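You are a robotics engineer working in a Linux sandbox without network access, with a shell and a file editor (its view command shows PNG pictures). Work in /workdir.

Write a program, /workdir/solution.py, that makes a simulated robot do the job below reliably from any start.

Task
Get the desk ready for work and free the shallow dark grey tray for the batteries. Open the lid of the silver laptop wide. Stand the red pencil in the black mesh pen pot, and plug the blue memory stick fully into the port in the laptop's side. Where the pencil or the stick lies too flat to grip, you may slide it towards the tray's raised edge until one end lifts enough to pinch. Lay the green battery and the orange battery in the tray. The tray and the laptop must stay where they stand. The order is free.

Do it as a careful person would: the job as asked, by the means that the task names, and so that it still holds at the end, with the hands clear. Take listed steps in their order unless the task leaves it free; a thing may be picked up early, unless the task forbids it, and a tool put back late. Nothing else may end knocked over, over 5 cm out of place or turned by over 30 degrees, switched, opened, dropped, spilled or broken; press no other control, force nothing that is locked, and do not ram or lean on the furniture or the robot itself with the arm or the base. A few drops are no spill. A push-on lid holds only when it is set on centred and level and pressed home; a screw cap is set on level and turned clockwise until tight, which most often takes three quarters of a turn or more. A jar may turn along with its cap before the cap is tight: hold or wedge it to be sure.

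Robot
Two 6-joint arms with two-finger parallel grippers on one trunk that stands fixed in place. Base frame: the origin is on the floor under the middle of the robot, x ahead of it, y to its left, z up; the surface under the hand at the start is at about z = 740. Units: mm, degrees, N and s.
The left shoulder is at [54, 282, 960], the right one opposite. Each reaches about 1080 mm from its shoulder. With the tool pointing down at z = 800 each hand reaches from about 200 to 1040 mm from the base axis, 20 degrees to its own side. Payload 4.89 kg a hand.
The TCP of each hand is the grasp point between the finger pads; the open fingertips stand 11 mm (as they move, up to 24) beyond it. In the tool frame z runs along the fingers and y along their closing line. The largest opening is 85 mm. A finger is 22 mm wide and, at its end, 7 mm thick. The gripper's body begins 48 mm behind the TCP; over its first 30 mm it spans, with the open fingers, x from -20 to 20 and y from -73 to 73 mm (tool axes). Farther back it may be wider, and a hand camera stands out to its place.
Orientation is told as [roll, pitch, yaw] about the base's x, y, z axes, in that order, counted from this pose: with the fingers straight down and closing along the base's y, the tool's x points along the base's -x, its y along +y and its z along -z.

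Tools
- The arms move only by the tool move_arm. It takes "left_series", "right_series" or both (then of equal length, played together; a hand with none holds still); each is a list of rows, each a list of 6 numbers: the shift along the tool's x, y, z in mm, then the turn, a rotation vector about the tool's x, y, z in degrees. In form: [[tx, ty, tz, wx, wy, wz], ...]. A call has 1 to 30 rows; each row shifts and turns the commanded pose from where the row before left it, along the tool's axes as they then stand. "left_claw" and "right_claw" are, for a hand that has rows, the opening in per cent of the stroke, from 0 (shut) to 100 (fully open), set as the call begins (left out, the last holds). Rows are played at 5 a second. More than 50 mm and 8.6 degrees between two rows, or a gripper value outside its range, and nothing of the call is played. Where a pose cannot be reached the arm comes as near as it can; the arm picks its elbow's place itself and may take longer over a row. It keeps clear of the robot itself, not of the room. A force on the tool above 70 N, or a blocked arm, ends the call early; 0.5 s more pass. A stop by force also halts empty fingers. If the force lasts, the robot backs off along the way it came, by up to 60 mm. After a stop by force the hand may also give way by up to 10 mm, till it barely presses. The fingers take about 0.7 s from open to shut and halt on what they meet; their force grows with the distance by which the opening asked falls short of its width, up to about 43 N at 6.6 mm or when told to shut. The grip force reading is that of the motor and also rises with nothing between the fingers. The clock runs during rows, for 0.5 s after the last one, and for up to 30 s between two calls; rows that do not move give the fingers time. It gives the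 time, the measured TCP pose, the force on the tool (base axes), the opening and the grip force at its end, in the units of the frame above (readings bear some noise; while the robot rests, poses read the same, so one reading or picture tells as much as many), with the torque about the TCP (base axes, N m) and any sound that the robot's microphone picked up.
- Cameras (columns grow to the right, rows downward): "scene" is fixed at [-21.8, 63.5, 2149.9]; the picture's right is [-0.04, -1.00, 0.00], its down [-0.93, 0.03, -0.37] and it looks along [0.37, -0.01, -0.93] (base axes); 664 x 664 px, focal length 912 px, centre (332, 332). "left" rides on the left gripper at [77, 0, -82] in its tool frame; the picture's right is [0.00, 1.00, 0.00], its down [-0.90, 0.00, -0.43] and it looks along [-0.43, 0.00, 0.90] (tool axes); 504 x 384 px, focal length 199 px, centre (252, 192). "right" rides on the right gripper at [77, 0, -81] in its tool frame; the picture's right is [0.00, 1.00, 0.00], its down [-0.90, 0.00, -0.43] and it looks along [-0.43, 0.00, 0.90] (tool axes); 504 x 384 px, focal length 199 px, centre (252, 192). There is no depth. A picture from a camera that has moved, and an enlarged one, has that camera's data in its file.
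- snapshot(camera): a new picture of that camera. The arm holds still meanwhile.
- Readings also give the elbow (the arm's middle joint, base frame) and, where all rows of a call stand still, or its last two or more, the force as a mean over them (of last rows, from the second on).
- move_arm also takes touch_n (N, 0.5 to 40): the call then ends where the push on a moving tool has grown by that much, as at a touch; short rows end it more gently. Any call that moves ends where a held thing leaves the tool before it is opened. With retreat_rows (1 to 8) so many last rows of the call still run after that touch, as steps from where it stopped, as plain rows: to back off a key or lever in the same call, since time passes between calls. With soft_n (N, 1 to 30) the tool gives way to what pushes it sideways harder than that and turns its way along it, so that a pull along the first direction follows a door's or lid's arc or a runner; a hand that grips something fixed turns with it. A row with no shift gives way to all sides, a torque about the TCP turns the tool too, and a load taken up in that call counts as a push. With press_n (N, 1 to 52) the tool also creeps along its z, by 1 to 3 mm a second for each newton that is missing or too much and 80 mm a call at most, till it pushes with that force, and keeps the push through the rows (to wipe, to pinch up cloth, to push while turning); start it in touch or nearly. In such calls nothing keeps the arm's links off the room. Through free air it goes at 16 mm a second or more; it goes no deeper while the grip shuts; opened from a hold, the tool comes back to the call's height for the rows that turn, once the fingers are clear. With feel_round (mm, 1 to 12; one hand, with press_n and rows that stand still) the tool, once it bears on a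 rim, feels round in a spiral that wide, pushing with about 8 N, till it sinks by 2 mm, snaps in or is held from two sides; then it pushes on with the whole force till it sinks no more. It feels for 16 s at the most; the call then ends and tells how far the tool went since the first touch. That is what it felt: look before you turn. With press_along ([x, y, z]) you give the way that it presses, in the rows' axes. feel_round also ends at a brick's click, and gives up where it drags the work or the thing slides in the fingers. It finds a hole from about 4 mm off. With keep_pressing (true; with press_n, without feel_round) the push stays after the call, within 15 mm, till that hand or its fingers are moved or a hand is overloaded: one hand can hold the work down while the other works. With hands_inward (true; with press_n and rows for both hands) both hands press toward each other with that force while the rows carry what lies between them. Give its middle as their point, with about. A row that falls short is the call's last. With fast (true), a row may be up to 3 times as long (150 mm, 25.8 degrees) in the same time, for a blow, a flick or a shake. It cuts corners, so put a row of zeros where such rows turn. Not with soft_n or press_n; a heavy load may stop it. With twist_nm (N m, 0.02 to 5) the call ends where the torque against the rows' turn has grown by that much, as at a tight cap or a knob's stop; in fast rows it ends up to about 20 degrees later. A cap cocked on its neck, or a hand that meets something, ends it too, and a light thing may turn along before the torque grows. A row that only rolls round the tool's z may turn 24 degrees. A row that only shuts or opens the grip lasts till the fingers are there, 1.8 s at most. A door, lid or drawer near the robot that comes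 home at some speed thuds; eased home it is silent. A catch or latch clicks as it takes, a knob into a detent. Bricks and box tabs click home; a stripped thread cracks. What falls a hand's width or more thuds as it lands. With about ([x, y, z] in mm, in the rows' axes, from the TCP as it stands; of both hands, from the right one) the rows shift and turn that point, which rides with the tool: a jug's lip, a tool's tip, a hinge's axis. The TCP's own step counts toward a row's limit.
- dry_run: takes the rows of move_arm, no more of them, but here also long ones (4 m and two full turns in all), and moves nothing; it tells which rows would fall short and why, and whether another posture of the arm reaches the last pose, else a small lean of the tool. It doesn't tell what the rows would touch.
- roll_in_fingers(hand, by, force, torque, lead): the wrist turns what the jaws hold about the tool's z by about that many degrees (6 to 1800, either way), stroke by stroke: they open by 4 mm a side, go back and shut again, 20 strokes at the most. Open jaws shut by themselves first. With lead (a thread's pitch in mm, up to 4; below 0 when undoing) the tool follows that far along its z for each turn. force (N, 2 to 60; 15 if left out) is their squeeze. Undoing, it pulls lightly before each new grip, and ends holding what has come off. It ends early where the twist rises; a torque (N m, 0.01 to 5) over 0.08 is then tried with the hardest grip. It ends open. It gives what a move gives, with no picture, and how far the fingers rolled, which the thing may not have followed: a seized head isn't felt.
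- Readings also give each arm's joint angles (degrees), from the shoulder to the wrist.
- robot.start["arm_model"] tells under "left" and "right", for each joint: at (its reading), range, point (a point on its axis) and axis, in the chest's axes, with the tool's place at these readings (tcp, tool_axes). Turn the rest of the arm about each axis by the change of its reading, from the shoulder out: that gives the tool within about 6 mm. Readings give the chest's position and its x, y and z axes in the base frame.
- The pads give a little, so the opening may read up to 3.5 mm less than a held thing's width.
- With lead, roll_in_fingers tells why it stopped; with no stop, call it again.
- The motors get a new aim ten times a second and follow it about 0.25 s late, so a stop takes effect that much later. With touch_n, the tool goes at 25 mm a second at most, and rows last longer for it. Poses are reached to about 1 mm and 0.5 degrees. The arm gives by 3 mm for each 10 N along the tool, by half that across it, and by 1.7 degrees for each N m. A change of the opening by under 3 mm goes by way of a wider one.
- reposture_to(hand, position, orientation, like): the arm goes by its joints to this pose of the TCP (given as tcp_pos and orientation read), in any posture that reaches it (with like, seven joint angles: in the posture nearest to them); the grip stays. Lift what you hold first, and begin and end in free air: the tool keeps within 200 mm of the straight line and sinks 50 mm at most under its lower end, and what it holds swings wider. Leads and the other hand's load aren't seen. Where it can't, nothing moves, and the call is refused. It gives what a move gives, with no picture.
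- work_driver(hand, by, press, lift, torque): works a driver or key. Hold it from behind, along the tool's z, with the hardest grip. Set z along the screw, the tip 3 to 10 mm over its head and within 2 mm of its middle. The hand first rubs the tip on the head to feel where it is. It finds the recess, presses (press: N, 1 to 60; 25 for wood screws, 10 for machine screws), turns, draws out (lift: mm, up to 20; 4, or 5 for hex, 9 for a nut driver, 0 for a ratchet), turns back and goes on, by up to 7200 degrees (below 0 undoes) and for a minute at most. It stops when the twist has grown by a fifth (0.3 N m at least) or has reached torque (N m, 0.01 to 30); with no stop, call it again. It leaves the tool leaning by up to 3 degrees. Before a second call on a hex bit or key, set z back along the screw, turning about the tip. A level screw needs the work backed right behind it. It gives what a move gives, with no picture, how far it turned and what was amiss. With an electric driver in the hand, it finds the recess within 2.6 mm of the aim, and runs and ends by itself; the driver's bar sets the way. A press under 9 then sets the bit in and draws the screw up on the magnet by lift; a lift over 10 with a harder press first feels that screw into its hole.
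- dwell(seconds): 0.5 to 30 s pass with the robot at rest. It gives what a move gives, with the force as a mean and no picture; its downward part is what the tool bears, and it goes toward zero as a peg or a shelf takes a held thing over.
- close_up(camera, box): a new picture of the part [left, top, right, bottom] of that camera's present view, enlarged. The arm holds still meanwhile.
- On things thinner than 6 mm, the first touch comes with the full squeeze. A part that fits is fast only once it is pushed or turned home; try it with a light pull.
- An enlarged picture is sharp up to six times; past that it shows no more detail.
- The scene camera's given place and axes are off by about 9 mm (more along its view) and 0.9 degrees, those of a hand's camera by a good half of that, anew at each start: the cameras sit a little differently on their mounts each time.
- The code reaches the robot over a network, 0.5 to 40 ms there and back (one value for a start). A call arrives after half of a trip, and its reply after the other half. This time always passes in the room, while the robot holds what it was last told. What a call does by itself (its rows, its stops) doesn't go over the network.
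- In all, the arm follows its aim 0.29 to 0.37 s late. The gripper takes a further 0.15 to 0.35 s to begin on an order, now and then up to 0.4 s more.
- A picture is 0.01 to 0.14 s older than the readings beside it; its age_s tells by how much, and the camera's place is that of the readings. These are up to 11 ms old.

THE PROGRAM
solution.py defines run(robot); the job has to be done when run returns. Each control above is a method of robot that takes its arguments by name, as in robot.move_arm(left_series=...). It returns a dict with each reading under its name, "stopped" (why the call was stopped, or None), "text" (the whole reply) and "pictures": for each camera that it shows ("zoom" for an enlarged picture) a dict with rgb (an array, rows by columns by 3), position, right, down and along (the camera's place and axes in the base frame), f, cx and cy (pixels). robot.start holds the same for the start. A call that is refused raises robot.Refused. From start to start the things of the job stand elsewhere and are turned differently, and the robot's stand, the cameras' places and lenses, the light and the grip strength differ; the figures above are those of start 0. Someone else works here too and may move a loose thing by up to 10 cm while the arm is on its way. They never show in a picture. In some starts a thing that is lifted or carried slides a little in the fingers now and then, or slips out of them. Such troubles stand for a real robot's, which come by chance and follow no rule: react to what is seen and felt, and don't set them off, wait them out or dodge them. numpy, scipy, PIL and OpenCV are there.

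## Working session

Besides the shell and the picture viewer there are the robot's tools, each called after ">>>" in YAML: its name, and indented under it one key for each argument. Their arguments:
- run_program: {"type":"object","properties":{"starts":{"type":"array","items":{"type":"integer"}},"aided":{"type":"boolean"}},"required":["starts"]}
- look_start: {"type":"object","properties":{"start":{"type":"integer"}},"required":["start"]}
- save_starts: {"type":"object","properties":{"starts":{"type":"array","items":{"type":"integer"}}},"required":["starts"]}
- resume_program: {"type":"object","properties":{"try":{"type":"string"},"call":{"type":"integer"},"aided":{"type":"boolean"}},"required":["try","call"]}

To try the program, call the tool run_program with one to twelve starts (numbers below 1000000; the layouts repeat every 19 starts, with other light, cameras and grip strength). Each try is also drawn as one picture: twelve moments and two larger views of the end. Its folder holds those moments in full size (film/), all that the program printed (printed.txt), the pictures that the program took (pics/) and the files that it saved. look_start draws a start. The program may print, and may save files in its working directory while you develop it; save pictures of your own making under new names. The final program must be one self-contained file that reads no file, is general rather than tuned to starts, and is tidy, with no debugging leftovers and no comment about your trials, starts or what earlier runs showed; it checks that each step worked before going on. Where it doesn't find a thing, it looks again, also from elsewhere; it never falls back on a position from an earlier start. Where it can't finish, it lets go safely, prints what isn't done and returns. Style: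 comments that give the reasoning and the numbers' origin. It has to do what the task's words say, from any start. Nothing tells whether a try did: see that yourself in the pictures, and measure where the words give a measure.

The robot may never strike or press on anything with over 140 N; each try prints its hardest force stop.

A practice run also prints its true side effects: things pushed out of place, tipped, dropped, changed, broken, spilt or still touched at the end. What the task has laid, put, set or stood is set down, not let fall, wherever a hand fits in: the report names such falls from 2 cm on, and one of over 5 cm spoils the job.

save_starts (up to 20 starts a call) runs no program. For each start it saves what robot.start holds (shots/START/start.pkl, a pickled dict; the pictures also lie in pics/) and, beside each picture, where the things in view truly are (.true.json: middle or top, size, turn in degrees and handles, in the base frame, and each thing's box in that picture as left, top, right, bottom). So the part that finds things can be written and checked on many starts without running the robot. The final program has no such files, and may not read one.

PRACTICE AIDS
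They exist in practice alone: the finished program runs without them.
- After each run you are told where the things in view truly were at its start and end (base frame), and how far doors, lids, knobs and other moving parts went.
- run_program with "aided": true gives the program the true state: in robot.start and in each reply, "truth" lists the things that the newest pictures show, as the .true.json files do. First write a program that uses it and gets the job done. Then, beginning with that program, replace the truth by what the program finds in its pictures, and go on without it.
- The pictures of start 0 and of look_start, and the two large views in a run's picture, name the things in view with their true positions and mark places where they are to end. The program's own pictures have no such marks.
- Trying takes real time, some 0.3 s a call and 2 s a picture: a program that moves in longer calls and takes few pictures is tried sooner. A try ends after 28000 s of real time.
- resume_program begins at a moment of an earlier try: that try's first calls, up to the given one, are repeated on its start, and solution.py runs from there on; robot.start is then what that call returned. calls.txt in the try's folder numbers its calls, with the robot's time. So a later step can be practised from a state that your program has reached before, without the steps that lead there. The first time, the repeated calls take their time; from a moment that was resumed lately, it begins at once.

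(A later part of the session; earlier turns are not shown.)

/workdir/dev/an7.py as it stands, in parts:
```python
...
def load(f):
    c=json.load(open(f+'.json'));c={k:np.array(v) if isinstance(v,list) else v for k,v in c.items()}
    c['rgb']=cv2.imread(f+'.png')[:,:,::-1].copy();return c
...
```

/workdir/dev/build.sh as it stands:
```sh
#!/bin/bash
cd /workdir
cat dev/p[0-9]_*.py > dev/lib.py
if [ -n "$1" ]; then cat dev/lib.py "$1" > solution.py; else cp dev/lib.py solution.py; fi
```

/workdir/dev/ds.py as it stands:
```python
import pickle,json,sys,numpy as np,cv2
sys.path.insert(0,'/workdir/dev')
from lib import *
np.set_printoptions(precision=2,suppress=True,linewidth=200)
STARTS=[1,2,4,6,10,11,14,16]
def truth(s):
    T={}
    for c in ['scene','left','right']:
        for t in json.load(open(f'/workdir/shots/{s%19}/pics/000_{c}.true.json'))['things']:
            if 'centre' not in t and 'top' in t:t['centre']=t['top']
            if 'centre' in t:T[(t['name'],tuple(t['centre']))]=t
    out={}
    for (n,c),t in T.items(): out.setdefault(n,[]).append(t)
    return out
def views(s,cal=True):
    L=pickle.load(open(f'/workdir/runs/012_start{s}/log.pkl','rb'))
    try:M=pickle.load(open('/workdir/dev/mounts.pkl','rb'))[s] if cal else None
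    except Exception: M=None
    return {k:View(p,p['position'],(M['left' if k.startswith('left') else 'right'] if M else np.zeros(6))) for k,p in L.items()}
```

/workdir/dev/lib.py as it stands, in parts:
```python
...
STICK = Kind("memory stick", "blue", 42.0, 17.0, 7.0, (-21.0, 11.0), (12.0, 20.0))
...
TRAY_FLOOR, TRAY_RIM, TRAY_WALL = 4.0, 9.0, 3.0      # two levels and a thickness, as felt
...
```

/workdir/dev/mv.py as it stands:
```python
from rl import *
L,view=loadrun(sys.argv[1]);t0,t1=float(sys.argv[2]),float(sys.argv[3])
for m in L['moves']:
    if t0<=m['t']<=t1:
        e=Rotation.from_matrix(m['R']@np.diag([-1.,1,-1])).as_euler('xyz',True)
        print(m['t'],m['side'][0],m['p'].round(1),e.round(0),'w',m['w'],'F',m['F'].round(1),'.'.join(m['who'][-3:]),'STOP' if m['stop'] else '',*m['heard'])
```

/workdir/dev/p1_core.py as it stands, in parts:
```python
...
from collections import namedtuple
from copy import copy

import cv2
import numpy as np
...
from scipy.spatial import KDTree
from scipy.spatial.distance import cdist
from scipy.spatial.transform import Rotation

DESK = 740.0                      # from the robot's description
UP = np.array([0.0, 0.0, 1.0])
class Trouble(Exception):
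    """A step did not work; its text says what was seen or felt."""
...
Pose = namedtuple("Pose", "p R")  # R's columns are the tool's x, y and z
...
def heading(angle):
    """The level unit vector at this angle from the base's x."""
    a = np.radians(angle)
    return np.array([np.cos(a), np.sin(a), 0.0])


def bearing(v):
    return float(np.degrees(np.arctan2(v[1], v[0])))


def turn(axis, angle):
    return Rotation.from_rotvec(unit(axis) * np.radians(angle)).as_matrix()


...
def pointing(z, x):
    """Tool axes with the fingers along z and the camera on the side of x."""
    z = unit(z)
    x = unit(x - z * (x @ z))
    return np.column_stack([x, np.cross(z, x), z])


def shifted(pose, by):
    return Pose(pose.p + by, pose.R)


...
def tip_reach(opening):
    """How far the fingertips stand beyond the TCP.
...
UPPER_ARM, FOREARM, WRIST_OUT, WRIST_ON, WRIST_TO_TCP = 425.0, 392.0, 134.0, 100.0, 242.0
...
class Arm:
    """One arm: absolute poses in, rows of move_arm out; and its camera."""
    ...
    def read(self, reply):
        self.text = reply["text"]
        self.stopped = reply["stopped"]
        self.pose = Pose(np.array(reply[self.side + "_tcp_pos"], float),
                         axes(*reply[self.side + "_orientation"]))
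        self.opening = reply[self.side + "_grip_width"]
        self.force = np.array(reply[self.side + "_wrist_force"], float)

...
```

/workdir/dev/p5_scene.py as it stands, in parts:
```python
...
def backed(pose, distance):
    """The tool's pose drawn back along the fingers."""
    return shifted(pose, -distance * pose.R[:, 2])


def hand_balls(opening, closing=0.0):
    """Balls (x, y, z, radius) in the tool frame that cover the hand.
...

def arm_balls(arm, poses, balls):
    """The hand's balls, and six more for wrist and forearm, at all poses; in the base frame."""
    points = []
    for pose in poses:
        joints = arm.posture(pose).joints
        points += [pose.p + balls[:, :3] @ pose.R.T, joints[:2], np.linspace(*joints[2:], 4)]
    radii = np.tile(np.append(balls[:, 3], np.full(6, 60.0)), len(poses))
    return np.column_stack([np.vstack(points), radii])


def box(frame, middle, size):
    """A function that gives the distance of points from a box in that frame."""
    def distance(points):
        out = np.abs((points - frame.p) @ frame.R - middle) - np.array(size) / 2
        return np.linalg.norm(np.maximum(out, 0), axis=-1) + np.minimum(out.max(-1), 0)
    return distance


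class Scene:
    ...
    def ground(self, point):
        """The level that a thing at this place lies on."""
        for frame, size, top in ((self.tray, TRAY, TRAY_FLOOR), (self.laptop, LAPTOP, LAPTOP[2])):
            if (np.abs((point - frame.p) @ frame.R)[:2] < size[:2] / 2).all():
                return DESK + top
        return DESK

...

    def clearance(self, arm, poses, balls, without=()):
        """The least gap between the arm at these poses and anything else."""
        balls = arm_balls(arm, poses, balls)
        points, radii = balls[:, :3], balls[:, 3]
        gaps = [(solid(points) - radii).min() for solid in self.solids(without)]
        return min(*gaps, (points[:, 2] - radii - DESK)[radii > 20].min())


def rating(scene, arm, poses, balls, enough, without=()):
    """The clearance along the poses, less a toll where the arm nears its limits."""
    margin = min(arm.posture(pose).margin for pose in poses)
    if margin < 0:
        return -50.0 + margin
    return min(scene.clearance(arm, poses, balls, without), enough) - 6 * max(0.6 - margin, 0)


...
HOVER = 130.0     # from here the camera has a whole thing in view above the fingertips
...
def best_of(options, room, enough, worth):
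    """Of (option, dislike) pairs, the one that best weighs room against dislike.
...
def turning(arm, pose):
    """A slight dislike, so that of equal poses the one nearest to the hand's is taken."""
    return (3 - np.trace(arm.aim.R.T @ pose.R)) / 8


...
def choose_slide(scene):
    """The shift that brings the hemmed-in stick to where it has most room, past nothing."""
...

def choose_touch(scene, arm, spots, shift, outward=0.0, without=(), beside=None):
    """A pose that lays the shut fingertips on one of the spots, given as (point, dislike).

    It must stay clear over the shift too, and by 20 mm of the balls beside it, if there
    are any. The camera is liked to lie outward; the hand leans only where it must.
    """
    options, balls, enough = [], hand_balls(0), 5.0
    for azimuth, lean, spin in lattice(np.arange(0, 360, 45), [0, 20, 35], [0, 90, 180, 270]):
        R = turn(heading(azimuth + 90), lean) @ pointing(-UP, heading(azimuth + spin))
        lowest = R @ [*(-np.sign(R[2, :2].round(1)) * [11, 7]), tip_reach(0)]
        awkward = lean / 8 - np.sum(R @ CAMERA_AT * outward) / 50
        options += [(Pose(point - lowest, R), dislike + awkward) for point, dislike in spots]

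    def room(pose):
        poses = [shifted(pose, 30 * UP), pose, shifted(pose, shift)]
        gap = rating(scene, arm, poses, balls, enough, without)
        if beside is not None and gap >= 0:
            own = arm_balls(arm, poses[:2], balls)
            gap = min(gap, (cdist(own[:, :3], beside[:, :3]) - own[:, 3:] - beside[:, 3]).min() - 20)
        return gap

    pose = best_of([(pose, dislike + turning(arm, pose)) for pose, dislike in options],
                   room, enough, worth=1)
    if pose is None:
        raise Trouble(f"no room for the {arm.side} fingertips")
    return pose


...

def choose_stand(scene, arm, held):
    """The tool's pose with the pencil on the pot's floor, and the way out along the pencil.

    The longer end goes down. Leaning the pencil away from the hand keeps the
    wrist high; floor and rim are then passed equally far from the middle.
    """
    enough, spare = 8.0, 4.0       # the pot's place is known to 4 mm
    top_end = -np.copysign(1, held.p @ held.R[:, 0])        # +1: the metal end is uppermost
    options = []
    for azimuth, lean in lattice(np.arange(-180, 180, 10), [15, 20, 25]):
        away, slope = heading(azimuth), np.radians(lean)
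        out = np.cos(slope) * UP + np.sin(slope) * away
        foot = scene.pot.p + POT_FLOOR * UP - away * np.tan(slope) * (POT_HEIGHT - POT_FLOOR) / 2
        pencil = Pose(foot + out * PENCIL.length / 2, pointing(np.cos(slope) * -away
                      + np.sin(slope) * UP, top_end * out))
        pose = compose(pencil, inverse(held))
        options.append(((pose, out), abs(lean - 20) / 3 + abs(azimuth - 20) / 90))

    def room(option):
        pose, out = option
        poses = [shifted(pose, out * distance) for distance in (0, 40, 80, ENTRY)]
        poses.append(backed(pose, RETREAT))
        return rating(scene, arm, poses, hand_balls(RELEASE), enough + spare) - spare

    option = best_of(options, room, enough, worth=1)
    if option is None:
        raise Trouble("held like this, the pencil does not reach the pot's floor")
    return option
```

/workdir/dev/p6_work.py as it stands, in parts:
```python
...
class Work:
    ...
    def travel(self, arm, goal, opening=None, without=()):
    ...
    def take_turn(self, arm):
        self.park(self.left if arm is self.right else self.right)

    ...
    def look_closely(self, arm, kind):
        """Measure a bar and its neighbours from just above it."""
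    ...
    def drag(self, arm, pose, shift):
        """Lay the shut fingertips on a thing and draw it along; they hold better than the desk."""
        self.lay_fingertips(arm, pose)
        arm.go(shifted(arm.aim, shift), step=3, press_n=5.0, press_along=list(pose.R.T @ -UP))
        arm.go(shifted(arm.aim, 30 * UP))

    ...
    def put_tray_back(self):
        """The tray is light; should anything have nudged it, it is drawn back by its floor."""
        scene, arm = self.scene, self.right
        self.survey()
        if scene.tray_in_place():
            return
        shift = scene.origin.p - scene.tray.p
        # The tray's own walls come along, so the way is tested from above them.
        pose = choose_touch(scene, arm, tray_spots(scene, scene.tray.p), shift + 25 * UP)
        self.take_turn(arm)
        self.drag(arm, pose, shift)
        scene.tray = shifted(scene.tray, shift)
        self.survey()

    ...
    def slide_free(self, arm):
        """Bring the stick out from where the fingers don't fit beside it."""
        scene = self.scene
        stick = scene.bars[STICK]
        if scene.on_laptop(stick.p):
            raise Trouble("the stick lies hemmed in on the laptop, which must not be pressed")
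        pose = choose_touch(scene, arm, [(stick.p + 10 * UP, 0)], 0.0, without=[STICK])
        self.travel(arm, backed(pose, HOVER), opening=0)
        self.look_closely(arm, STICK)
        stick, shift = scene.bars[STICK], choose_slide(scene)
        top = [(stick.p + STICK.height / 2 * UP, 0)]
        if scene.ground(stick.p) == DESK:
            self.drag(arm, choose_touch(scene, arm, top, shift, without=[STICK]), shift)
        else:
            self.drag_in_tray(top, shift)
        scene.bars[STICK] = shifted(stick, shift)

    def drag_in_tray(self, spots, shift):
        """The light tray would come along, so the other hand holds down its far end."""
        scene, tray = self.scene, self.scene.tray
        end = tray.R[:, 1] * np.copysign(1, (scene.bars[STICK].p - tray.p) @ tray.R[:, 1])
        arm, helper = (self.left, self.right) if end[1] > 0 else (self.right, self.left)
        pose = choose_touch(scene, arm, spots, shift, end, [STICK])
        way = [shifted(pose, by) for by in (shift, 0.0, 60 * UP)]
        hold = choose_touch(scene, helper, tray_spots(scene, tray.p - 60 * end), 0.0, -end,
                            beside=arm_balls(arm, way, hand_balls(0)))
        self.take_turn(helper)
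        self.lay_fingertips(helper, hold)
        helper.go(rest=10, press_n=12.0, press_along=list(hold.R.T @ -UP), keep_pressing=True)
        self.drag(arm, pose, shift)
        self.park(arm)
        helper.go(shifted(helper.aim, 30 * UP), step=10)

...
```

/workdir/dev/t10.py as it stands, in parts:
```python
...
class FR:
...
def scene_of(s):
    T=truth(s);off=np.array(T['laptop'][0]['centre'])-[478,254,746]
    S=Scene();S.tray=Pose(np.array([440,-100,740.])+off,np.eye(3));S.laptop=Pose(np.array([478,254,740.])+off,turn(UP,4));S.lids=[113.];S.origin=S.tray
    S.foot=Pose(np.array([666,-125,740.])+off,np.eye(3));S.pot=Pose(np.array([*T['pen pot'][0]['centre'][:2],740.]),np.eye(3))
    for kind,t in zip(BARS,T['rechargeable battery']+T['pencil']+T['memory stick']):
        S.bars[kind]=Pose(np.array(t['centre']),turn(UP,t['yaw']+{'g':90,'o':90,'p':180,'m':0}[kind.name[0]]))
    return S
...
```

```bash
cd /workdir; python - <<'EOF'
p='/workdir/dev/p5_scene.py'; s=open(p).read()
a=s.index('def choose_touch('); b=s.index('def choose_stand(scene, arm, held):')
s=s[:a]+'''def choose_touch(scene, arm, points, shift=0.0, outward=0.0, without=()):
    """A pose that lays the shut fingertips on one of the points and is clear over the shift.

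    Given a way outward, the hand leans so that it stays on that side of its
    fingertips, to within 22 mm; the other hand can then work close by.
    """
    options, balls, enough = [], hand_balls(0), 5.0
    for azimuth, (lean, spin) in product(range(0, 360, 45), [(0, 0), (30, 0), (30, 90), (30, 270)]):
        R = turn(heading(azimuth + 90), lean) @ pointing(-UP, heading(azimuth + spin))
        lowest = R @ [*(-np.sign(R[2, :2].round(1)) * [11, 7]), tip_reach(0)]
        reach = np.sum((lowest - balls[:, :3] @ R.T) * outward, 1) + balls[:, 3] * np.any(outward)
        if reach.max() < 22:
            dislike = lean / 10 + (spin > 0) + turning(arm, Pose(lowest, R))
            options += [(Pose(point - lowest, R), dislike + rank / 2)
                        for rank, point in enumerate(points)]

    def room(pose):
        poses = [shifted(pose, by) for by in (60 * UP, 0.0, shift)]
        return rating(scene, arm, poses, balls, enough, without)

    pose = best_of(options, room, enough, worth=1)
    if pose is None:
        raise Trouble(f"no room for the {arm.side} fingertips")
    return pose


def tray_spots(scene, *rows):
    """Points on the tray's floor, so far along it from its middle."""
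    return [scene.tray.p + scene.tray.R @ [x, y, TRAY_FLOOR] for y in rows for x in (0, -18, 18)]


'''+s[b:]
a=s.index('def arm_balls('); b=s.index('def box(frame')
s=s[:a]+s[b:]
a=s.index('    def clearance(self, arm, poses, balls, without=()):'); b=s.index('def rating(scene')
old=open('/workdir/dev/old029/p5_scene.py').read()
s=s[:a]+old[old.index('    def clearance(self, arm, poses, balls, without=()):'):old.index('def rating(scene')]+s[b:]
open(p,'w').write(s)
p='/workdir/dev/p1_core.py'; s=open(p).read()
s=s.replace("from scipy.spatial.distance import cdist\n","").replace("from copy import copy\n","from copy import copy\nfrom itertools import product\n")
open(p,'w').write(s)

p='/workdir/dev/p6_work.py'; s=open(p).read()
a=s.index('        pose = choose_touch(scene, arm, [(stick.p + 10 * UP, 0)]'); b=s.index('        self.take_turn(helper)')
s=s[:a]+'''        pose = choose_touch(scene, arm, [stick.p + 10 * UP], without=[STICK])
        self.travel(arm, backed(pose, HOVER), opening=0)
        self.look_closely(arm, STICK)
        stick, shift = scene.bars[STICK], choose_slide(scene)
        top = stick.p + STICK.height / 2 * UP
        if scene.ground(stick.p) == DESK:
            self.drag(arm, choose_touch(scene, arm, [top], shift, without=[STICK]), shift)
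        else:
            self.drag_in_tray(top, shift)
        scene.bars[STICK] = shifted(stick, shift)

    def drag_in_tray(self, point, shift):
        """The light tray would come along, so the other hand holds down its far end."""
        scene, tray = self.scene, self.scene.tray
        side = np.copysign(1, (point + shift / 2 - tray.p) @ tray.R[:, 1])
        end = side * tray.R[:, 1]
        arm, helper = (self.left, self.right) if end[1] > 0 else (self.right, self.left)
        pose = choose_touch(scene, arm, [point], shift, end, without=[STICK])
        hold = choose_touch(scene, helper, tray_spots(scene, -56 * side, -48 * side), outward=-end)
'''+s[b:]
s=s.replace("tray_spots(scene, scene.tray.p), shift + 25 * UP)","tray_spots(scene, 0, -24, 24, -48, 48), shift + 25 * UP)")
open(p,'w').write(s)
EOF
cd dev; ./build.sh; cat > t30.py <<'EOF'
from t10 import *
def d(p):
    return f"l{np.degrees(np.arccos(-p.R[2,2].clip(-1,1))):.0f} az{bearing(-p.R[:,2]):.0f} c{bearing(p.R[:,0]):.0f}"
for s in range(19):
    st=pickle.load(open(f'/workdir/shots/{s}/start.pkl','rb'));r=FR(st);L,R=Arm(r,'left'),Arm(r,'right');S=scene_of(s);out=[];t0=time.time()
    for xy in ([22,1],[-24,35],[24,-30]):
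        S.bars[STICK]=stick=Pose(S.tray.p+[*xy,7.5],turn(UP,90))
        try:
            shift=choose_slide(S);top=stick.p+3.5*UP;side=np.sign(xy[1]+shift[1]/2);end=np.array([0,side,0.]);A,B=(L,R) if end[1]>0 else (R,L)
            pose=choose_touch(S,A,[top],shift,end,[STICK])
            hold=choose_touch(S,B,tray_spots(S,-56*side,-48*side),outward=-end)
            out.append(f'{d(pose)} / {(hold.p+24*hold.R[:,2]-S.tray.p)[:2].round()} {d(hold)}')
        except Trouble as e: out.append(str(e))
    print(s,' | '.join(out),round(time.time()-t0,1))
EOF
timeout 300 python -u t30.py
```

```text
0 l30 az-90 c-90 / [ 0. 46.] l30 az90 c90 | l30 az90 c90 / [  0. -46.] l30 az-90 c-90 | l30 az-90 c-90 / [ 0. 46.] l30 az90 c90 0.1
1 l30 az-90 c-90 / [ 0. 46.] l30 az90 c90 | l30 az90 c90 / [  0. -46.] l30 az-90 c-90 | l30 az-90 c-90 / [ 0. 46.] l30 az90 c90 0.1
2 l30 az-90 c-90 / [ 0. 46.] l30 az90 c90 | l30 az90 c90 / [  0. -46.] l30 az-90 c-90 | l30 az-90 c-90 / [ 0. 46.] l30 az90 c90 0.1
3 l30 az-90 c-90 / [ 0. 46.] l30 az90 c90 | l30 az90 c90 / [  0. -46.] l30 az-90 c-90 | l30 az-90 c-90 / [ 0. 46.] l30 az90 c90 0.1
4 no room for the right fingertips | no room for the right fingertips | no room for the right fingertips 0.1
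5 l30 az-90 c-90 / [ 0. 46.] l30 az90 c90 | l30 az90 c90 / [  0. -46.] l30 az-90 c-90 | l30 az-90 c-90 / [ 0. 46.] l30 az90 c90 0.1
6 l30 az-90 c-90 / [ 0. 46.] l30 az90 c90 | l30 az90 c90 / [-18. -46.] l30 az-90 c-90 | no room for the right fingertips 0.1
7 l30 az-90 c-90 / [ 0. 46.] l30 az90 c90 | l30 az90 c90 / [  0. -46.] l30 az-90 c-90 | l30 az-90 c-90 / [ 0. 46.] l30 az90 c90 0.1
8 l30 az-90 c-90 / [ 0. 46.] l30 az90 c90 | l30 az90 c90 / [  0. -46.] l30 az-90 c-90 | l30 az-90 c-90 / [ 0. 46.] l30 az90 c90 0.1
9 l30 az-90 c-90 / [ 0. 46.] l30 az90 c90 | l30 az90 c90 / [  0. -46.] l30 az-90 c-90 | no room for the right fingertips 0.1
10 l30 az-90 c-90 / [ 0. 46.] l30 az90 c90 | l30 az90 c90 / [  0. -46.] l30 az-90 c-90 | l30 az-90 c-90 / [ 0. 46.] l30 az90 c90 0.1
11 no room for the right fingertips | l30 az90 c90 / [-18. -46.] l30 az-90 c-90 | no room for the right fingertips 0.1
12 l30 az-90 c-90 / [ 0. 46.] l30 az90 c90 | l30 az90 c90 / [  0. -46.] l30 az-90 c-90 | l30 az-90 c-90 / [ 0. 46.] l30 az90 c90 0.1
13 l30 az-90 c-90 / [ 0. 46.] l30 az90 c90 | l30 az90 c90 / [  0. -46.] l30 az-90 c-90 | l30 az-90 c-90 / [ 0. 46.] l30 az90 c90 0.1
14 l30 az-90 c-90 / [ 0. 46.] l30 az90 c90 | l30 az90 c90 / [  0. -46.] l30 az-90 c-90 | l30 az-90 c-90 / [ 0. 46.] l30 az90 c90 0.1
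15 l30 az-90 c-90 / [ 0. 46.] l30 az90 c90 | l30 az90 c90 / [  0. -46.] l30 az-90 c-90 | l30 az-90 c-90 / [ 0. 46.] l30 az90 c90 0.1
16 l30 az-90 c-90 / [ 0. 46.] l30 az90 c90 | l30 az90 c90 / [  0. -46.] l30 az-90 c-90 | l30 az-90 c-90 / [ 0. 46.] l30 az90 c90 0.1
17 l30 az-90 c-90 / [ 0. 46.] l30 az90 c90 | l30 az90 c90 / [  0. -46.] l30 az-90 c-90 | l30 az-90 c-90 / [ 0. 46.] l30 az90 c90 0.2
18 l30 az-90 c-90 / [ 0. 46.] l30 az90 c90 | l30 az90 c90 / [  0. -46.] l30 az-90 c-90 | l30 az-90 c-90 / [ 0. 46.] l30 az90 c90 0.1
```

```bash
cd /workdir; python - <<'EOF'
p='/workdir/dev/p5_scene.py'; s=open(p).read()
a=s.index('def choose_touch('); b=s.index('def tray_spots(')
s=s[:a]+'''def touches(scene, arm, points, shift=0.0, without=()):
    """Poses that lay the shut fingertips on one of the points and stay clear over the shift,
    each with its dislike, the best first. The hand stands upright or leans by 30 degrees."""
    found, balls, enough = [], hand_balls(0), 5.0
    for azimuth, (lean, spin) in product(range(0, 360, 45), [(0, 0), (30, 0), (30, 90), (30, 270)]):
        R = turn(heading(azimuth + 90), lean) @ pointing(-UP, heading(azimuth + spin))
        lowest = R @ [*(-np.sign(R[2, :2].round(1)) * [11, 7]), tip_reach(0)]
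        for rank, point in enumerate(points):
            pose = Pose(point - lowest, R)
            gap = rating(scene, arm, [shifted(pose, by) for by in (60 * UP, 0.0, shift)],
                         balls, enough, without)
            if gap >= 0:
                dislike = lean / 15 + (spin > 0) + rank / 2 + turning(arm, pose)
                found.append((pose, dislike + enough - gap))
    if not found:
        raise Trouble(f"no room for the {arm.side} fingertips")
    return sorted(found, key=lambda one: one[1])


def choose_pair(drags, shift, holds):
    """Of the touches of two hands, a pair that keeps them well apart over the shift."""
    balls, enough = np.vstack([hand_balls(0)[::4], hand_balls(0)[-5:], [0, 0, -WRIST_TO_TCP, 60]]), 30.0

    def room(pair):
        drag, hold = (pose.p + balls[:, :3] @ pose.R.T for pose in pair)
        gaps = [cdist(drag + by, hold) - balls[:, 3:] - balls[:, 3] for by in (60 * UP, 0.0, shift)]
        return min(np.min(gaps) - 15, enough)

    pair = best_of([((drag, hold), a + b) for (drag, a), (hold, b) in product(drags, holds)],
                   room, enough, worth=0.3)
    if pair is None:
        raise Trouble("no room for both hands at the tray")
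    return pair


'''+s[b:]
open(p,'w').write(s)
p='/workdir/dev/p1_core.py'; s=open(p).read()
s=s.replace("from scipy.spatial.transform","from scipy.spatial.distance import cdist\nfrom scipy.spatial.transform")
open(p,'w').write(s)

p='/workdir/dev/p6_work.py'; s=open(p).read()
s=s.replace("pose = choose_touch(scene, arm, [stick.p + 10 * UP], without=[STICK])","pose, _ = touches(scene, arm, [stick.p + 10 * UP], without=[STICK])[0]")
s=s.replace("            self.drag(arm, choose_touch(scene, arm, [top], shift, without=[STICK]), shift)","            pose, _ = touches(scene, arm, [top], shift, without=[STICK])[0]\n            self.drag(arm, pose, shift)")
a=s.index('        end = side * tray.R[:, 1]\n'); b=s.index('        self.take_turn(helper)')
s=s[:a]+'''        arm, helper = (self.left, self.right) if side * tray.R[1, 1] > 0 else (self.right, self.left)
        pose, hold = choose_pair(touches(scene, arm, [point], shift, without=[STICK]), shift,
                                 touches(scene, helper, tray_spots(scene, -54 * side, -44 * side)))
'''+s[b:]
s=s.replace("pose = choose_touch(scene, arm, tray_spots(scene, 0, -24, 24, -48, 48), shift + 25 * UP)","pose, _ = touches(scene, arm, tray_spots(scene, 0, -40, 40), shift + 25 * UP)[0]")
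open(p,'w').write(s)
EOF
cd dev; ./build.sh; cat > t30.py <<'EOF'
from t10 import *
def d(p):
    return f"l{np.degrees(np.arccos(-p.R[2,2].clip(-1,1))):.0f} az{bearing(-p.R[:,2]):.0f} c{bearing(p.R[:,0]):.0f}"
for s in (0,1,4,6,9,11):
    st=pickle.load(open(f'/workdir/shots/{s}/start.pkl','rb'));r=FR(st);L,R=Arm(r,'left'),Arm(r,'right');S=scene_of(s);out=[];t0=time.time()
    for xy in ([22,1],[-24,35],[24,35],[24,-30]):
        S.bars[STICK]=stick=Pose(S.tray.p+[*xy,7.5],turn(UP,90))
        try:
            shift=choose_slide(S);top=stick.p+3.5*UP;side=np.sign(xy[1]+shift[1]/2);end=np.array([0,side,0.]);A,B=(L,R) if end[1]>0 else (R,L)
            pose,hold=choose_pair(touches(S,A,[top],shift,[STICK]),shift,touches(S,B,tray_spots(S,-54*side,-44*side)))
            out.append(f'{d(pose)} / {(hold.p+24*hold.R[:,2]-S.tray.p)[:2].round()} {d(hold)}')
        except Trouble as e: out.append(str(e))
    print(s,(S.pot.p-S.tray.p)[:2].round(),' | '.join(out),round(time.time()-t0,1))
EOF
timeout 300 python -u t30.py
```

```text
0 [ 131. -123.] l0 az-180 c-90 / [-18.  44.] l30 az90 c90 | l30 az135 c135 / [-18. -44.] l30 az-90 c-90 | l30 az135 c135 / [-18. -44.] l30 az-90 c-90 | l30 az-135 c-135 / [-18.  44.] l30 az90 c90 3.3
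1 [ 147. -249.] l0 az-180 c-90 / [-18.  44.] l30 az90 c90 | l30 az135 c135 / [-18. -44.] l30 az-90 c-90 | l30 az135 c135 / [-18. -44.] l30 az-90 c-90 | l30 az-135 c-135 / [-18.  44.] l30 az90 c90 3.4
4 [  40. -172.] l0 az-180 c-90 / [-18.  44.] l30 az90 c90 | l30 az45 c45 / [-11. -47.] l30 az-135 c-135 | l30 az45 c45 / [-11. -47.] l30 az-135 c-135 | l30 az-135 c-135 / [-18.  44.] l30 az90 c90 3.4
6 [  62. -207.] l0 az-180 c-90 / [-18.  44.] l30 az90 c90 | l30 az135 c135 / [-18. -44.] l30 az-90 c-90 | l30 az135 c135 / [-18. -44.] l30 az-90 c-90 | l30 az-135 c-135 / [-18.  44.] l30 az90 c90 3.3
9 [ 119. -101.] l0 az-180 c-90 / [-18.  44.] l30 az90 c90 | l30 az135 c135 / [-18. -44.] l30 az-90 c-90 | l30 az135 c135 / [-18. -44.] l30 az-90 c-90 | l30 az-135 c-135 / [-18.  44.] l30 az90 c90 3.3
11 [103. -44.] l30 az-135 c-45 / [-18.  44.] l30 az90 c90 | l30 az135 c135 / [-18. -44.] l30 az-90 c-90 | l30 az135 c135 / [-18. -44.] l30 az-90 c-90 | l30 az-135 c-135 / [-18.  44.] l30 az90 c90 3.1
```

```bash
cd /workdir; sed -i "s/^CASES=.*/CASES=[[('s',-21,25,90),('s',26,35,90),('s',-22,-30,80),('s',0,55,0),('s',-26,0,90),('s',0,0,90)]]/" dev/hook_hem.py; dev/build.sh dev/hook_hem.py; python -c "import solution"
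```

```text
(no output)
```

>>> run_program:
  starts: [7,4]
  aided: true

```text
start 7: the program ran to its end; ended at 847 s after 313 calls; force stops 0; side effects: stick is still touched; picture: runs/030_start7/film.png
truly, at the start (base frame, mm): laptop lid middle [490.0, 255.0, 805.0], turned to 24.4 degrees (shut 0.0, open 130.0); pencil middle [516.0, -174.0, 744.0], turned 180.0 degrees; pen pot middle [592.0, -308.0, 789.0], turned 18.0 degrees; memory stick middle [440.0, -121.0, 747.0], turned 90.0 degrees; laptop middle [478.0, 254.0, 746.0], turned 8.0 degrees; rechargeable battery middle [335.0, -366.0, 747.0], turned 34.0 degrees; battery tray top [440.0, -100.0, 744.0], turned -90.0 degrees; rechargeable battery middle [416.0, -293.0, 747.0], turned 82.0 degrees; curved monitor middle [765.0, -121.0, 1043.0], turned to 0.0 degrees (shut -3.0, open 14.0); interface output knob middle [775.0, 162.0, 791.0], turned to 170.0 degrees (shut 0.0, open 270.0); interface line knob middle [733.0, 166.0, 760.0], turned to 100.0 degrees (shut 0.0, open 270.0); interface gain knob middle [721.0, 210.0, 760.0], turned to 0.0 degrees (shut 0.0, open 270.0); laptop trackpad middle [412.0, 250.0, 751.0], slid to -0.0 (shut 0.0, open 1.0); audio interface middle [782.0, 200.0, 762.0], turned -76.0 degrees
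truly, at the end (base frame, mm): laptop lid middle [490.0, 255.0, 805.0], turned to 24.4 degrees (shut 0.0, open 130.0); pencil middle [461.0, -209.0, 744.0], turned -178.0 degrees; pen pot middle [592.0, -308.0, 789.0], turned 18.0 degrees; memory stick middle [441.0, -99.0, 772.0], turned 0.0 degrees; laptop middle [478.0, 254.0, 746.0], turned 8.0 degrees; rechargeable battery middle [335.0, -366.0, 747.0], turned 34.0 degrees; battery tray top [441.0, -99.0, 744.0], turned -90.0 degrees; rechargeable battery middle [416.0, -293.0, 747.0], turned 82.0 degrees; battery tray middle [441.0, -99.0, 744.0], turned -90.0 degrees; laptop trackpad middle [412.0, 250.0, 751.0], slid to -0.0 (shut 0.0, open 1.0); monitor stand middle [783.0, -118.0, 925.0], turned -89.0 degrees; interface line knob middle [733.0, 166.0, 760.0], turned to 100.0 degrees (shut 0.0, open 270.0); curved monitor middle [765.0, -121.0, 1043.0], turned to 0.0 degrees (shut -3.0, open 14.0); interface gain knob middle [721.0, 210.0, 760.0], turned to 0.0 degrees (shut 0.0, open 270.0); interface output knob middle [775.0, 162.0, 791.0], turned to 170.0 degrees (shut 0.0, open 270.0)
truly, parts that move: laptop lid turns from 0 (shut) to 130 (open) degrees: 24.4 at the start, 24.4 to 24.4 on the way, 24.4 at the end; curved monitor turns from -3 (shut) to 14 (open) degrees: 0 at the start, 0 to 0 on the way, 0 at the end; interface output knob turns from 0 (shut) to 270 (open) degrees: 170 at the start, 170 to 170 on the way, 170 at the end; interface line knob turns from 0 (shut) to 270 (open) degrees: 100 at the start, 100 to 100 on the way, 100 at the end; interface gain knob turns from 0 (shut) to 270 (open) degrees: 0 at the start, 0 to 0 on the way, 0 at the end; laptop trackpad slides from 0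 (shut) to 1 (open) mm: -0 at the start, -0 to -0 on the way, -0 at the end; left mouse button slides from 0 (shut) to 1 (open) mm: -0 at the start, -0 to -0 on the way, -0 at the end; right mouse button slides from 0 (shut) to 1 (open) mm: -0 at the start, -0 to -0 on the way, -0 at the end
('s', -21, 25, 90)
   picked w17.0/29.0 tilt 0 16.7 [-6.   0.  21.8]
   planted [('memory ', [-20.0, 25.0, 7.0], -23.0), ('recharg', [-104.0, -266.0, 7.0], 34.0), ('battery', [1.0, 0.0, 4.0], -90.0), ('recharg', [-23.0, -193.0, 7.0], 82.0)]
    no room to grip the memory stick
     tray [ 1. -0.] stick est [ 0. 12.]
   picked w17.0/29.0 tilt 0 17.1 [-6.   0.  21.1]
('s', 26, 35, 90)
   planted [('memory ', [28.0, 35.0, 7.0], -157.0), ('recharg', [-104.0, -266.0, 7.0], 34.0), ('battery', [3.0, -1.0, 4.0], -90.0), ('recharg', [-23.0, -193.0, 7.0], 82.0)]
    no room to grip the memory stick
     tray [ 2. -1.] stick est [ 2. 11.]
   picked w17.0/29.0 tilt 0 17.3 [-6.   0.  21.2]
('s', -22, -30, 80)
   planted [('memory ', [-22.0, -32.0, 7.0], 24.0), ('recharg', [-104.0, -266.0, 7.0], 34.0), ('battery', [-1.0, 0.0, 4.0], -90.0), ('recharg', [-23.0, -193.0, 7.0], 82.0)]
    no room to grip the memory stick
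     tray [-1. -0.] stick est [  1. -19.]
   picked w17.0/29.0 tilt 0 16.6 [-6.  0. 21.]
('s', 0, 55, 0)
   planted [('memory ', [-1.0, 56.0, 7.0], -87.0), ('recharg', [-104.0, -266.0, 7.0], 34.0), ('battery', [-1.0, 3.0, 4.0], -90.0), ('recharg', [-23.0, -193.0, 7.0], 82.0)]
    no room to grip the memory stick
     tray [-1.  4.] stick est [-4. 39.]
   picked w17.0/25.0 tilt 0 16.9 [-6.   0.  21.3]
('s', -26, 0, 90)
   planted [('memory ', [-27.0, 4.0, 10.0], 180.0), ('recharg', [-104.0, -266.0, 7.0], 34.0), ('battery', [-1.0, 3.0, 4.0], -90.0), ('recharg', [-23.0, -193.0, 7.0], 82.0)]
    no room to grip the memory stick
     tray [-1.  3.] stick est [-1. -0.]
    no room to grip the memory stick
     tray [0. 3.] stick est [-2.  2.]
    no room to grip the memory stick
     tray [1. 2.] stick est [-2.  1.]
    no room to grip the memory stick
     tray [1. 2.] stick est [-1.  1.]
Trying to test: gave up.
('s', 0, 0, 90)
   picked w17.0/29.0 tilt 0 17.0 [-6.   0.  22.1]
   planted [('memory ', [2.0, 1.0, 7.0], 124.0), ('recharg', [-104.0, -266.0, 7.0], 34.0), ('battery', [2.0, 2.0, 4.0], -90.0), ('recharg', [-23.0, -193.0, 7.0], 82.0)]
   picked w17.0/29.0 tilt 0 16.8 [-6.   0.  22.1]
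time 847.0

start 4: the program ran to its end; ended at 970 s after 372 calls; force stops 0; side effects: stick is still touched; picture: runs/030_start4/film.png
truly, at the start (base frame, mm): laptop lid middle [440.0, 305.0, 805.0], turned to 24.4 degrees (shut 0.0, open 130.0); pencil middle [340.0, -130.0, 744.0], turned 172.0 degrees; pen pot middle [430.0, -222.0, 789.0], turned 112.0 degrees; memory stick middle [390.0, -71.0, 747.0], turned 90.0 degrees; laptop middle [428.0, 304.0, 746.0], turned 8.0 degrees; rechargeable battery middle [506.0, -100.0, 747.0], turned 151.0 degrees; battery tray top [390.0, -50.0, 744.0], turned -90.0 degrees; rechargeable battery middle [292.0, -310.0, 747.0], turned 28.0 degrees; curved monitor middle [715.0, -71.0, 1043.0], turned to 0.0 degrees (shut -3.0, open 14.0); monitor stand middle [733.0, -68.0, 925.0], turned -89.0 degrees; battery tray middle [390.0, -50.0, 744.0], turned -90.0 degrees
truly, at the end (base frame, mm): laptop lid middle [440.0, 305.0, 805.0], turned to 24.4 degrees (shut 0.0, open 130.0); pencil middle [340.0, -130.0, 744.0], turned 172.0 degrees; pen pot middle [357.0, -198.0, 789.0], turned 111.0 degrees; memory stick middle [396.0, -49.0, 772.0], turned 132.0 degrees; laptop middle [428.0, 304.0, 746.0], turned 8.0 degrees; rechargeable battery middle [506.0, -100.0, 747.0], turned 151.0 degrees; battery tray top [396.0, -51.0, 744.0], turned -90.0 degrees; rechargeable battery middle [292.0, -310.0, 747.0], turned 28.0 degrees; battery tray middle [396.0, -51.0, 744.0], turned -90.0 degrees; laptop trackpad middle [362.0, 300.0, 751.0], slid to -0.0 (shut 0.0, open 1.0); monitor stand middle [733.0, -68.0, 925.0], turned -89.0 degrees; interface line knob middle [683.0, 216.0, 760.0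], turned to 100.0 degrees (shut 0.0, open 270.0); curved monitor middle [715.0, -71.0, 1043.0], turned to 0.0 degrees (shut -3.0, open 14.0); interface gain knob middle [671.0, 261.0, 760.0], turned to 0.0 degrees (shut 0.0, open 270.0)
truly, parts that move: laptop lid turns from 0 (shut) to 130 (open) degrees: 24.4 at the start, 24.4 to 24.4 on the way, 24.4 at the end; curved monitor turns from -3 (shut) to 14 (open) degrees: 0 at the start, 0 to 0 on the way, 0 at the end; laptop trackpad slides from 0 (shut) to 1 (open) mm: -0 at the start, -0 to -0 on the way, -0 at the end; interface line knob turns from 0 (shut) to 270 (open) degrees: 100 at the start, 100 to 100 on the way, 100 at the end; interface gain knob turns from 0 (shut) to 270 (open) degrees: 0 at the start, 0 to 0 on the way, 0 at the end; interface output knob turns from 0 (shut) to 270 (open) degrees: 170 at the start, 170 to 170 on the way, 170 at the end; left mouse button slides from 0 (shut) to 1 (open) mm: -0 at the start, -0 to -0 on the way, -0 at the end; mouse wheel turns from 0 (shut) to 360 (open) degrees: -0 at the start, -0 to -0 on the way, -0 at the end
('s', -21, 25, 90)
   picked w17.0/29.0 tilt 0 17.2 [ 6.   0.  20.9]
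   planted [('memory ', [-24.0, 25.0, 7.0], -22.0), ('recharg', [115.0, -50.0, 7.0], 151.0), ('battery', [-4.0, -0.0, 4.0], -90.0), ('recharg', [-99.0, -260.0, 7.0], 28.0)]
    no room to grip the memory stick
     tray [-4. -1.] stick est [-1.  7.]
   picked w17.0/29.0 tilt 0 16.8 [-6.   0.  21.9]
('s', 26, 35, 90)
   planted [('memory ', [23.0, 31.0, 7.0], -157.0), ('recharg', [115.0, -50.0, 7.0], 151.0), ('battery', [-2.0, -3.0, 4.0], -90.0), ('recharg', [-99.0, -260.0, 7.0], 28.0)]
    no room to grip the memory stick
     tray [-1. -3.] stick est [1. 9.]
   picked w17.0/29.0 tilt 0 16.8 [-6.   0.  21.9]
('s', -22, -30, 80)
   planted [('memory ', [-21.0, -34.0, 7.0], 24.0), ('recharg', [115.0, -50.0, 7.0], 151.0), ('battery', [-1.0, -3.0, 4.0], -90.0), ('recharg', [-99.0, -260.0, 7.0], 28.0)]
    no room to grip the memory stick
     tray [ 0. -4.] stick est [  0. -19.]
   picked w17.0/29.0 tilt 0 17.3 [ 6.   0.  20.9]
('s', 0, 55, 0)
   planted [('memory ', [2.0, 51.0, 7.0], -102.0), ('recharg', [115.0, -50.0, 7.0], 151.0), ('battery', [-1.0, -1.0, 4.0], -90.0), ('recharg', [-99.0, -260.0, 7.0], 28.0)]
    no room to grip the memory stick
     tray [-0. -2.] stick est [-3. 39.]
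   picked w17.0/25.0 tilt 0 16.8 [-6.  0. 21.]
('s', -26, 0, 90)
   planted [('memory ', [-26.0, -3.0, 10.0], -179.0), ('recharg', [115.0, -50.0, 7.0], 151.0), ('battery', [0.0, -1.0, 4.0], -90.0), ('recharg', [-99.0, -260.0, 7.0], 28.0)]
    no room to grip the memory stick
     tray [ 0. -1.] stick est [ 0. -2.]
    no room to grip the memory stick
     tray [ 2. -1.] stick est [-2. -4.]
    no room to grip the memory stick
     tray [ 2. -0.] stick est [-1. -4.]
    no room to grip the memory stick
     tray [ 3. -0.] stick est [-2. -4.]
Trying to test: gave up.
('s', 0, 0, 90)
    no room to grip the memory stick
     tray [ 3. -0.] stick est [ 0. -2.]
    no room to grip the memory stick
     tray [ 5. -0.] stick est [-2.  0.]
    no room to grip the memory stick
     tray [ 5. -2.] stick est [-2. -1.]
   picked w17.0/29.0 tilt 0 16.8 [ 6.   0.  21.1]
   planted [('memory ', [5.0, 1.0, 7.0], -140.0), ('recharg', [115.0, -50.0, 7.0], 151.0), ('battery', [5.0, -1.0, 4.0], -90.0), ('recharg', [-99.0, -260.0, 7.0], 28.0)]
   picked w17.0/29.0 tilt 0 16.9 [-6.   0.  21.2]
time 969.7
```

```bash
cd /workdir/dev; python mv.py 030_start7 0 900 | grep -n "drag_in_tray\|drag" | sed -n '1,12p;44,75p' | cut -c1-150; python rl.py 030_start7 | grep -i "look_closely" | tail -30 | cut -c1-170
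```

```text
49:172.4 r [ 440.7 -158.6  769.9] [  0. -30.  90.] w 0.0 F [0.6 0.5 0.5] drag_in_tray.lay_fingertips.feel STOP
50:175.1 r [ 440.8 -158.6  769.8] [  0. -30.  90.] w 0.0 F [-3.  -0.3 12.4] slide_free.drag_in_tray.go 
53:183.9 l [415.2 -75.9 774.6] [  0.   0. -90.] w 0.0 F [ 0.3 -0.4  0.3] drag.lay_fingertips.feel STOP
54:186.5 l [436.9 -88.1 774.8] [  0.   0. -90.] w 0.0 F [-1.5  1.1  5.3] drag_in_tray.drag.go 
55:187.5 l [436.6 -87.4 802.4] [  0.   0. -90.] w 0.0 F [-0.1  0.5  0.2] drag_in_tray.drag.go 
57:195.0 r [ 440.9 -157.7  796.5] [  0. -30.  90.] w 0.0 F [ 0.6 -0.2  0. ] slide_free.drag_in_tray.go 
78:271.6 r [ 422.7 -153.3  770.2] [ -0. -30.  90.] w 0.0 F [-0.2 -0.4  0.6] drag_in_tray.lay_fingertips.feel STOP
79:274.2 r [ 422.7 -153.3  770.1] [ -0. -30.  90.] w 0.0 F [-2.2  0.2 12.4] slide_free.drag_in_tray.go 
82:283.1 l [464.5 -62.1 777. ] [ -0. -30. -45.] w 0.0 F [0.4 0.3 0.1] drag.lay_fingertips.feel STOP
83:286.3 l [440.3 -86.7 776.9] [ -0. -30. -45.] w 0.0 F [0.8 0.7 5. ] drag_in_tray.drag.go 
84:287.3 l [440.2 -87.6 805.2] [ -0. -30. -45.] w 0.0 F [-0.7  0.1  0. ] drag_in_tray.drag.go 
86:294.5 r [ 422.1 -154.2  796.2] [ -0. -30.  90.] w 0.0 F [ 0.   0.3 -0.2] slide_free.drag_in_tray.go 
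212:735.7 r [ 459.9 -153.9  770.1] [  0. -30. 135.] w 0.0 F [-1.8 -0.6 12.7] slide_free.drag_in_tray.go 
215:744.3 l [413.9 -99.6 776.9] [ -0. -30.   0.] w 0.0 F [ 0.2 -0.4  0. ] drag.lay_fingertips.feel STOP
216:746.9 l [439.1 -99.3 776.9] [ -0. -30.   0.] w 0.0 F [-2.4  0.1  4.2] drag_in_tray.drag.go 
217:747.9 l [439.  -99.3 804.3] [ -0. -30.   0.] w 0.0 F [-0.1 -0.1  0.4] drag_in_tray.drag.go 
219:755.2 r [ 460.3 -153.7  796.7] [  0. -30. 135.] w 0.0 F [-0.4 -0.2  0.7] slide_free.drag_in_tray.go 
[18] t102 look_closely.note_tray:  tray [ 439.8 -100.1] -0.6 q0.84;  green  [ 296.6 -275.5  747. ] 0 q0.00;  orange [ 534.  -176.5  747. ] 0 q0.00;  pencil [ 515.6 -173.8
[21] t155 look_closely.note_tray:  tray [ 440.1 -100.3] -0.2 q1.00;  green  [ 274.1 -224.   747. ] 0 q0.00;  orange [ 542.9 -169.   747. ] -10 q0.12;  pencil [ 516.6 -174
[22] t207 look_closely.note_tray:  tray [ 440.5 -100.3] -0.0 q0.99;  green  [ 293.3 -244.7  747. ] 0 q0.00;  orange [304.8 -27.7 747. ] -96 q0.00;  pencil [512.4   0.9 74
[25] t254 look_closely.note_tray:  tray [ 441.4 -100.9] -0.8 q1.00;  green  [ 322.  -214.6  747. ] 0 q0.00;  orange [ 438.9 -207.2  747. ] -175 q0.17;  pencil [ 464.2 -20
[26] t307 look_closely.note_tray:  tray [ 441.6 -101.6] -0.5 q0.99;  green  [ 301.1 -246.   747. ] 0 q0.00;  orange [421.2  30.  747. ] 0 q0.00;  pencil [509.4  -5.1 743.
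[29] t356 look_closely.note_tray:  tray [ 437.8 -100.4] -0.3 q1.00;  green  [ 267.  -279.6  747. ] 0 q0.00;  orange [ 403.5 -209.9  747. ] -179 q0.09;  pencil [ 463.5 -20
[30] t393 look_closely.note_tray:  tray [ 437.8 -100.2] -0.4 q0.91;  green  [ 292.9 -274.1  747. ] 0 q0.00;  orange [ 505.7 -206.3  747. ] 3 q0.01;  pencil [ 462.5 -209.1
[33] t440 look_closely.note_tray:  tray [437.6 -96.3] -0.5 q1.00;  green  [443.1 -31.2 747. ] 0 q0.00;  orange [388.5  72.3 747. ] -177 q0.01;  pencil [ 522.1 -206.1  743
[34] t488 look_closely.note_tray:  tray [437.8 -96.9] -0.5 q1.00;  green  [ 282.3 -208.7  747. ] 0 q0.00;  orange [ 485.2 -209.   747. ] -175 q0.36;  pencil [ 464.1 -207.
[37] t538 look_closely.note_tray:  tray [438.  -96.9] -0.1 q1.00;  green  [ 265.4 -247.3  747. ] 0 q0.00;  orange [ 500.8 -205.6  747. ] 3 q0.14;  pencil [ 463.9 -209.4  
[38] t580 look_closely.note_tray:  tray [439.4 -97.7] 0.2 q0.95;  green  [ 294.  -253.6  747. ] 0 q0.00;  orange [314.5 -43.6 747. ] 0 q0.00;  pencil [ 475.8 -168.4  743.
[39] t585 look_closely.note_tray:  tray [439.2 -97.3] -0.1 q0.98;  green  [ 267.1 -245.5  747. ] 0 q0.00;  orange [492.9  54.5 747. ] 0 q0.00;  pencil [ 476.1 -168.1  743
[40] t643 look_closely.note_tray:  tray [439.4 -98.5] -0.1 q0.99;  green  [ 294.3 -251.6  747. ] 0 q0.00;  orange [420.2  27.4 747. ] 0 q0.00;  pencil [ 483.8 -127.   743
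[41] t648 look_closely.note_tray:  tray [439.9 -97.8] 0.1 q0.99;  green  [ 270.2 -246.9  747. ] 0 q0.00;  orange [493.2  53.1 747. ] 0 q0.00;  pencil [509.   17.5 743.8] 
[42] t707 look_closely.note_tray:  tray [440.3 -98.8] -0.2 q0.98;  green  [ 296.8 -252.6  747. ] 0 q0.00;  orange [314.4 -42.6 747. ] 0 q0.00;  pencil [ 475.7 -167.4  743
[43] t712 look_closely.note_tray:  tray [440.3 -97.9] -0.7 q1.00;  green  [ 271.3 -247.3  747. ] 0 q0.00;  orange [300.6 -34.3 747. ] 0 q0.00;  pencil [ 477.3 -167.   743
[45] t778 look_closely.note_tray:  tray [440.5 -98.5] -0.5 q0.96;  green  [ 296.8 -255.2  747. ] 0 q0.00;  orange [419.9  26.8 747. ] 0 q0.00;  pencil [ 476.2 -182.   743
[48] t830 look_closely.note_tray:  tray [440.9 -98.4] -0.0 q0.99;  green  [ 297.6 -253.8  747. ] 0 q0.00;  orange [315.1 -40.8 747. ] 0 q0.00;  pencil [ 477.1 -168.3  743
```

```bash
cd /workdir/dev; python mv.py 030_start7 530 790 | grep "drag\.\|drag_in_tray.go" | cut -c1-150; python rl.py 030_start7 4 37 39 41 43 45 >/dev/null; python rl.py 030_start7 | grep "^\[\(37\|39\|41\|43\|45\)\]" | grep -o "memory.\{0,40\}"
```

```text
553.0 l [457.9 -41.4 770.2] [   0.  -30. -135.] w 0.1 F [-3.   0.9 11.5] slide_free.drag_in_tray.go 
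560.6 r [411.1 -94.6 779.2] [ -0. -30.  -0.] w 0.1 F [-0.4 -0.6 -0.5] drag.lay_fingertips.feel STOP
563.2 r [436.  -94.1 770. ] [ -0. -30.  -0.] w 0.1 F [-2.8 -0.5  5.1] drag_in_tray.drag.go 
564.2 r [436.  -94.5 798.4] [ -0. -30.  -0.] w 0.1 F [ 0.9 -0.2 -0.9] drag_in_tray.drag.go 
570.9 l [457.8 -41.4 795. ] [   0.  -30. -135.] w 0.1 F [ 0.4 -0.4  0.2] slide_free.drag_in_tray.go 
609.0 r [ 459.3 -154.1  770. ] [ -0. -30. 135.] w 0.3 F [-2.6 -0.7 13. ] slide_free.drag_in_tray.go 
616.8 l [408.7 -96.9 780.3] [  0. -30.  -0.] w 0.0 F [-0.2 -0.6  0.8] drag.lay_fingertips.feel STOP
619.4 l [433.3 -96.9 769.8] [ -0. -30.  -0.] w 0.0 F [-3.3  0.   7.2] drag_in_tray.drag.go 
620.4 l [433.5 -97.8 796.1] [  0. -30.  -0.] w 0.0 F [-0.9  0.   0. ] drag_in_tray.drag.go 
627.6 r [ 460.4 -153.8  797.1] [ -0. -30. 135.] w 0.3 F [-0.8 -0.3 -0.1] slide_free.drag_in_tray.go 
673.3 r [ 459.8 -153.5  769.9] [  0. -30. 135.] w 0.1 F [-3.1  0.1 12.5] slide_free.drag_in_tray.go 
681.5 l [412.2 -95.1 779.4] [  0. -30.  -0.] w 0.0 F [-0.1 -0.3  0.9] drag.lay_fingertips.feel STOP
684.1 l [436.7 -95.2 770.2] [  0. -30.  -0.] w 0.0 F [-4.   0.7  6.9] drag_in_tray.drag.go 
685.1 l [437.3 -94.6 798.8] [  0. -30.  -0.] w 0.0 F [-0.1 -0.2 -0.9] drag_in_tray.drag.go 
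692.4 r [ 460.2 -153.4  796.1] [ -0. -30. 135.] w 0.1 F [-0.2  0.7 -0.6] slide_free.drag_in_tray.go 
735.7 r [ 459.9 -153.9  770.1] [  0. -30. 135.] w 0.0 F [-1.8 -0.6 12.7] slide_free.drag_in_tray.go 
744.3 l [413.9 -99.6 776.9] [ -0. -30.   0.] w 0.0 F [ 0.2 -0.4  0. ] drag.lay_fingertips.feel STOP
746.9 l [439.1 -99.3 776.9] [ -0. -30.   0.] w 0.0 F [-2.4  0.1  4.2] drag_in_tray.drag.go 
747.9 l [439.  -99.3 804.3] [ -0. -30.   0.] w 0.0 F [-0.1 -0.1  0.4] drag_in_tray.drag.go 
755.2 r [ 460.3 -153.7  796.7] [  0. -30. 135.] w 0.0 F [-0.4 -0.2  0.7] slide_free.drag_in_tray.go 
memory [413.5 -97.7 743.5] 91 q0.72;  memory [
memory [412.2 -94.1 743.5] 90 q0.72;  memory [
memory [412.9 -94.9 743.5] 94 q0.71;  memory [
memory [414.5 -96.3 743.5] 87 q0.84;  memory [
memory [440.  -94.9 743.5] 90 q0.87;  memory [
```

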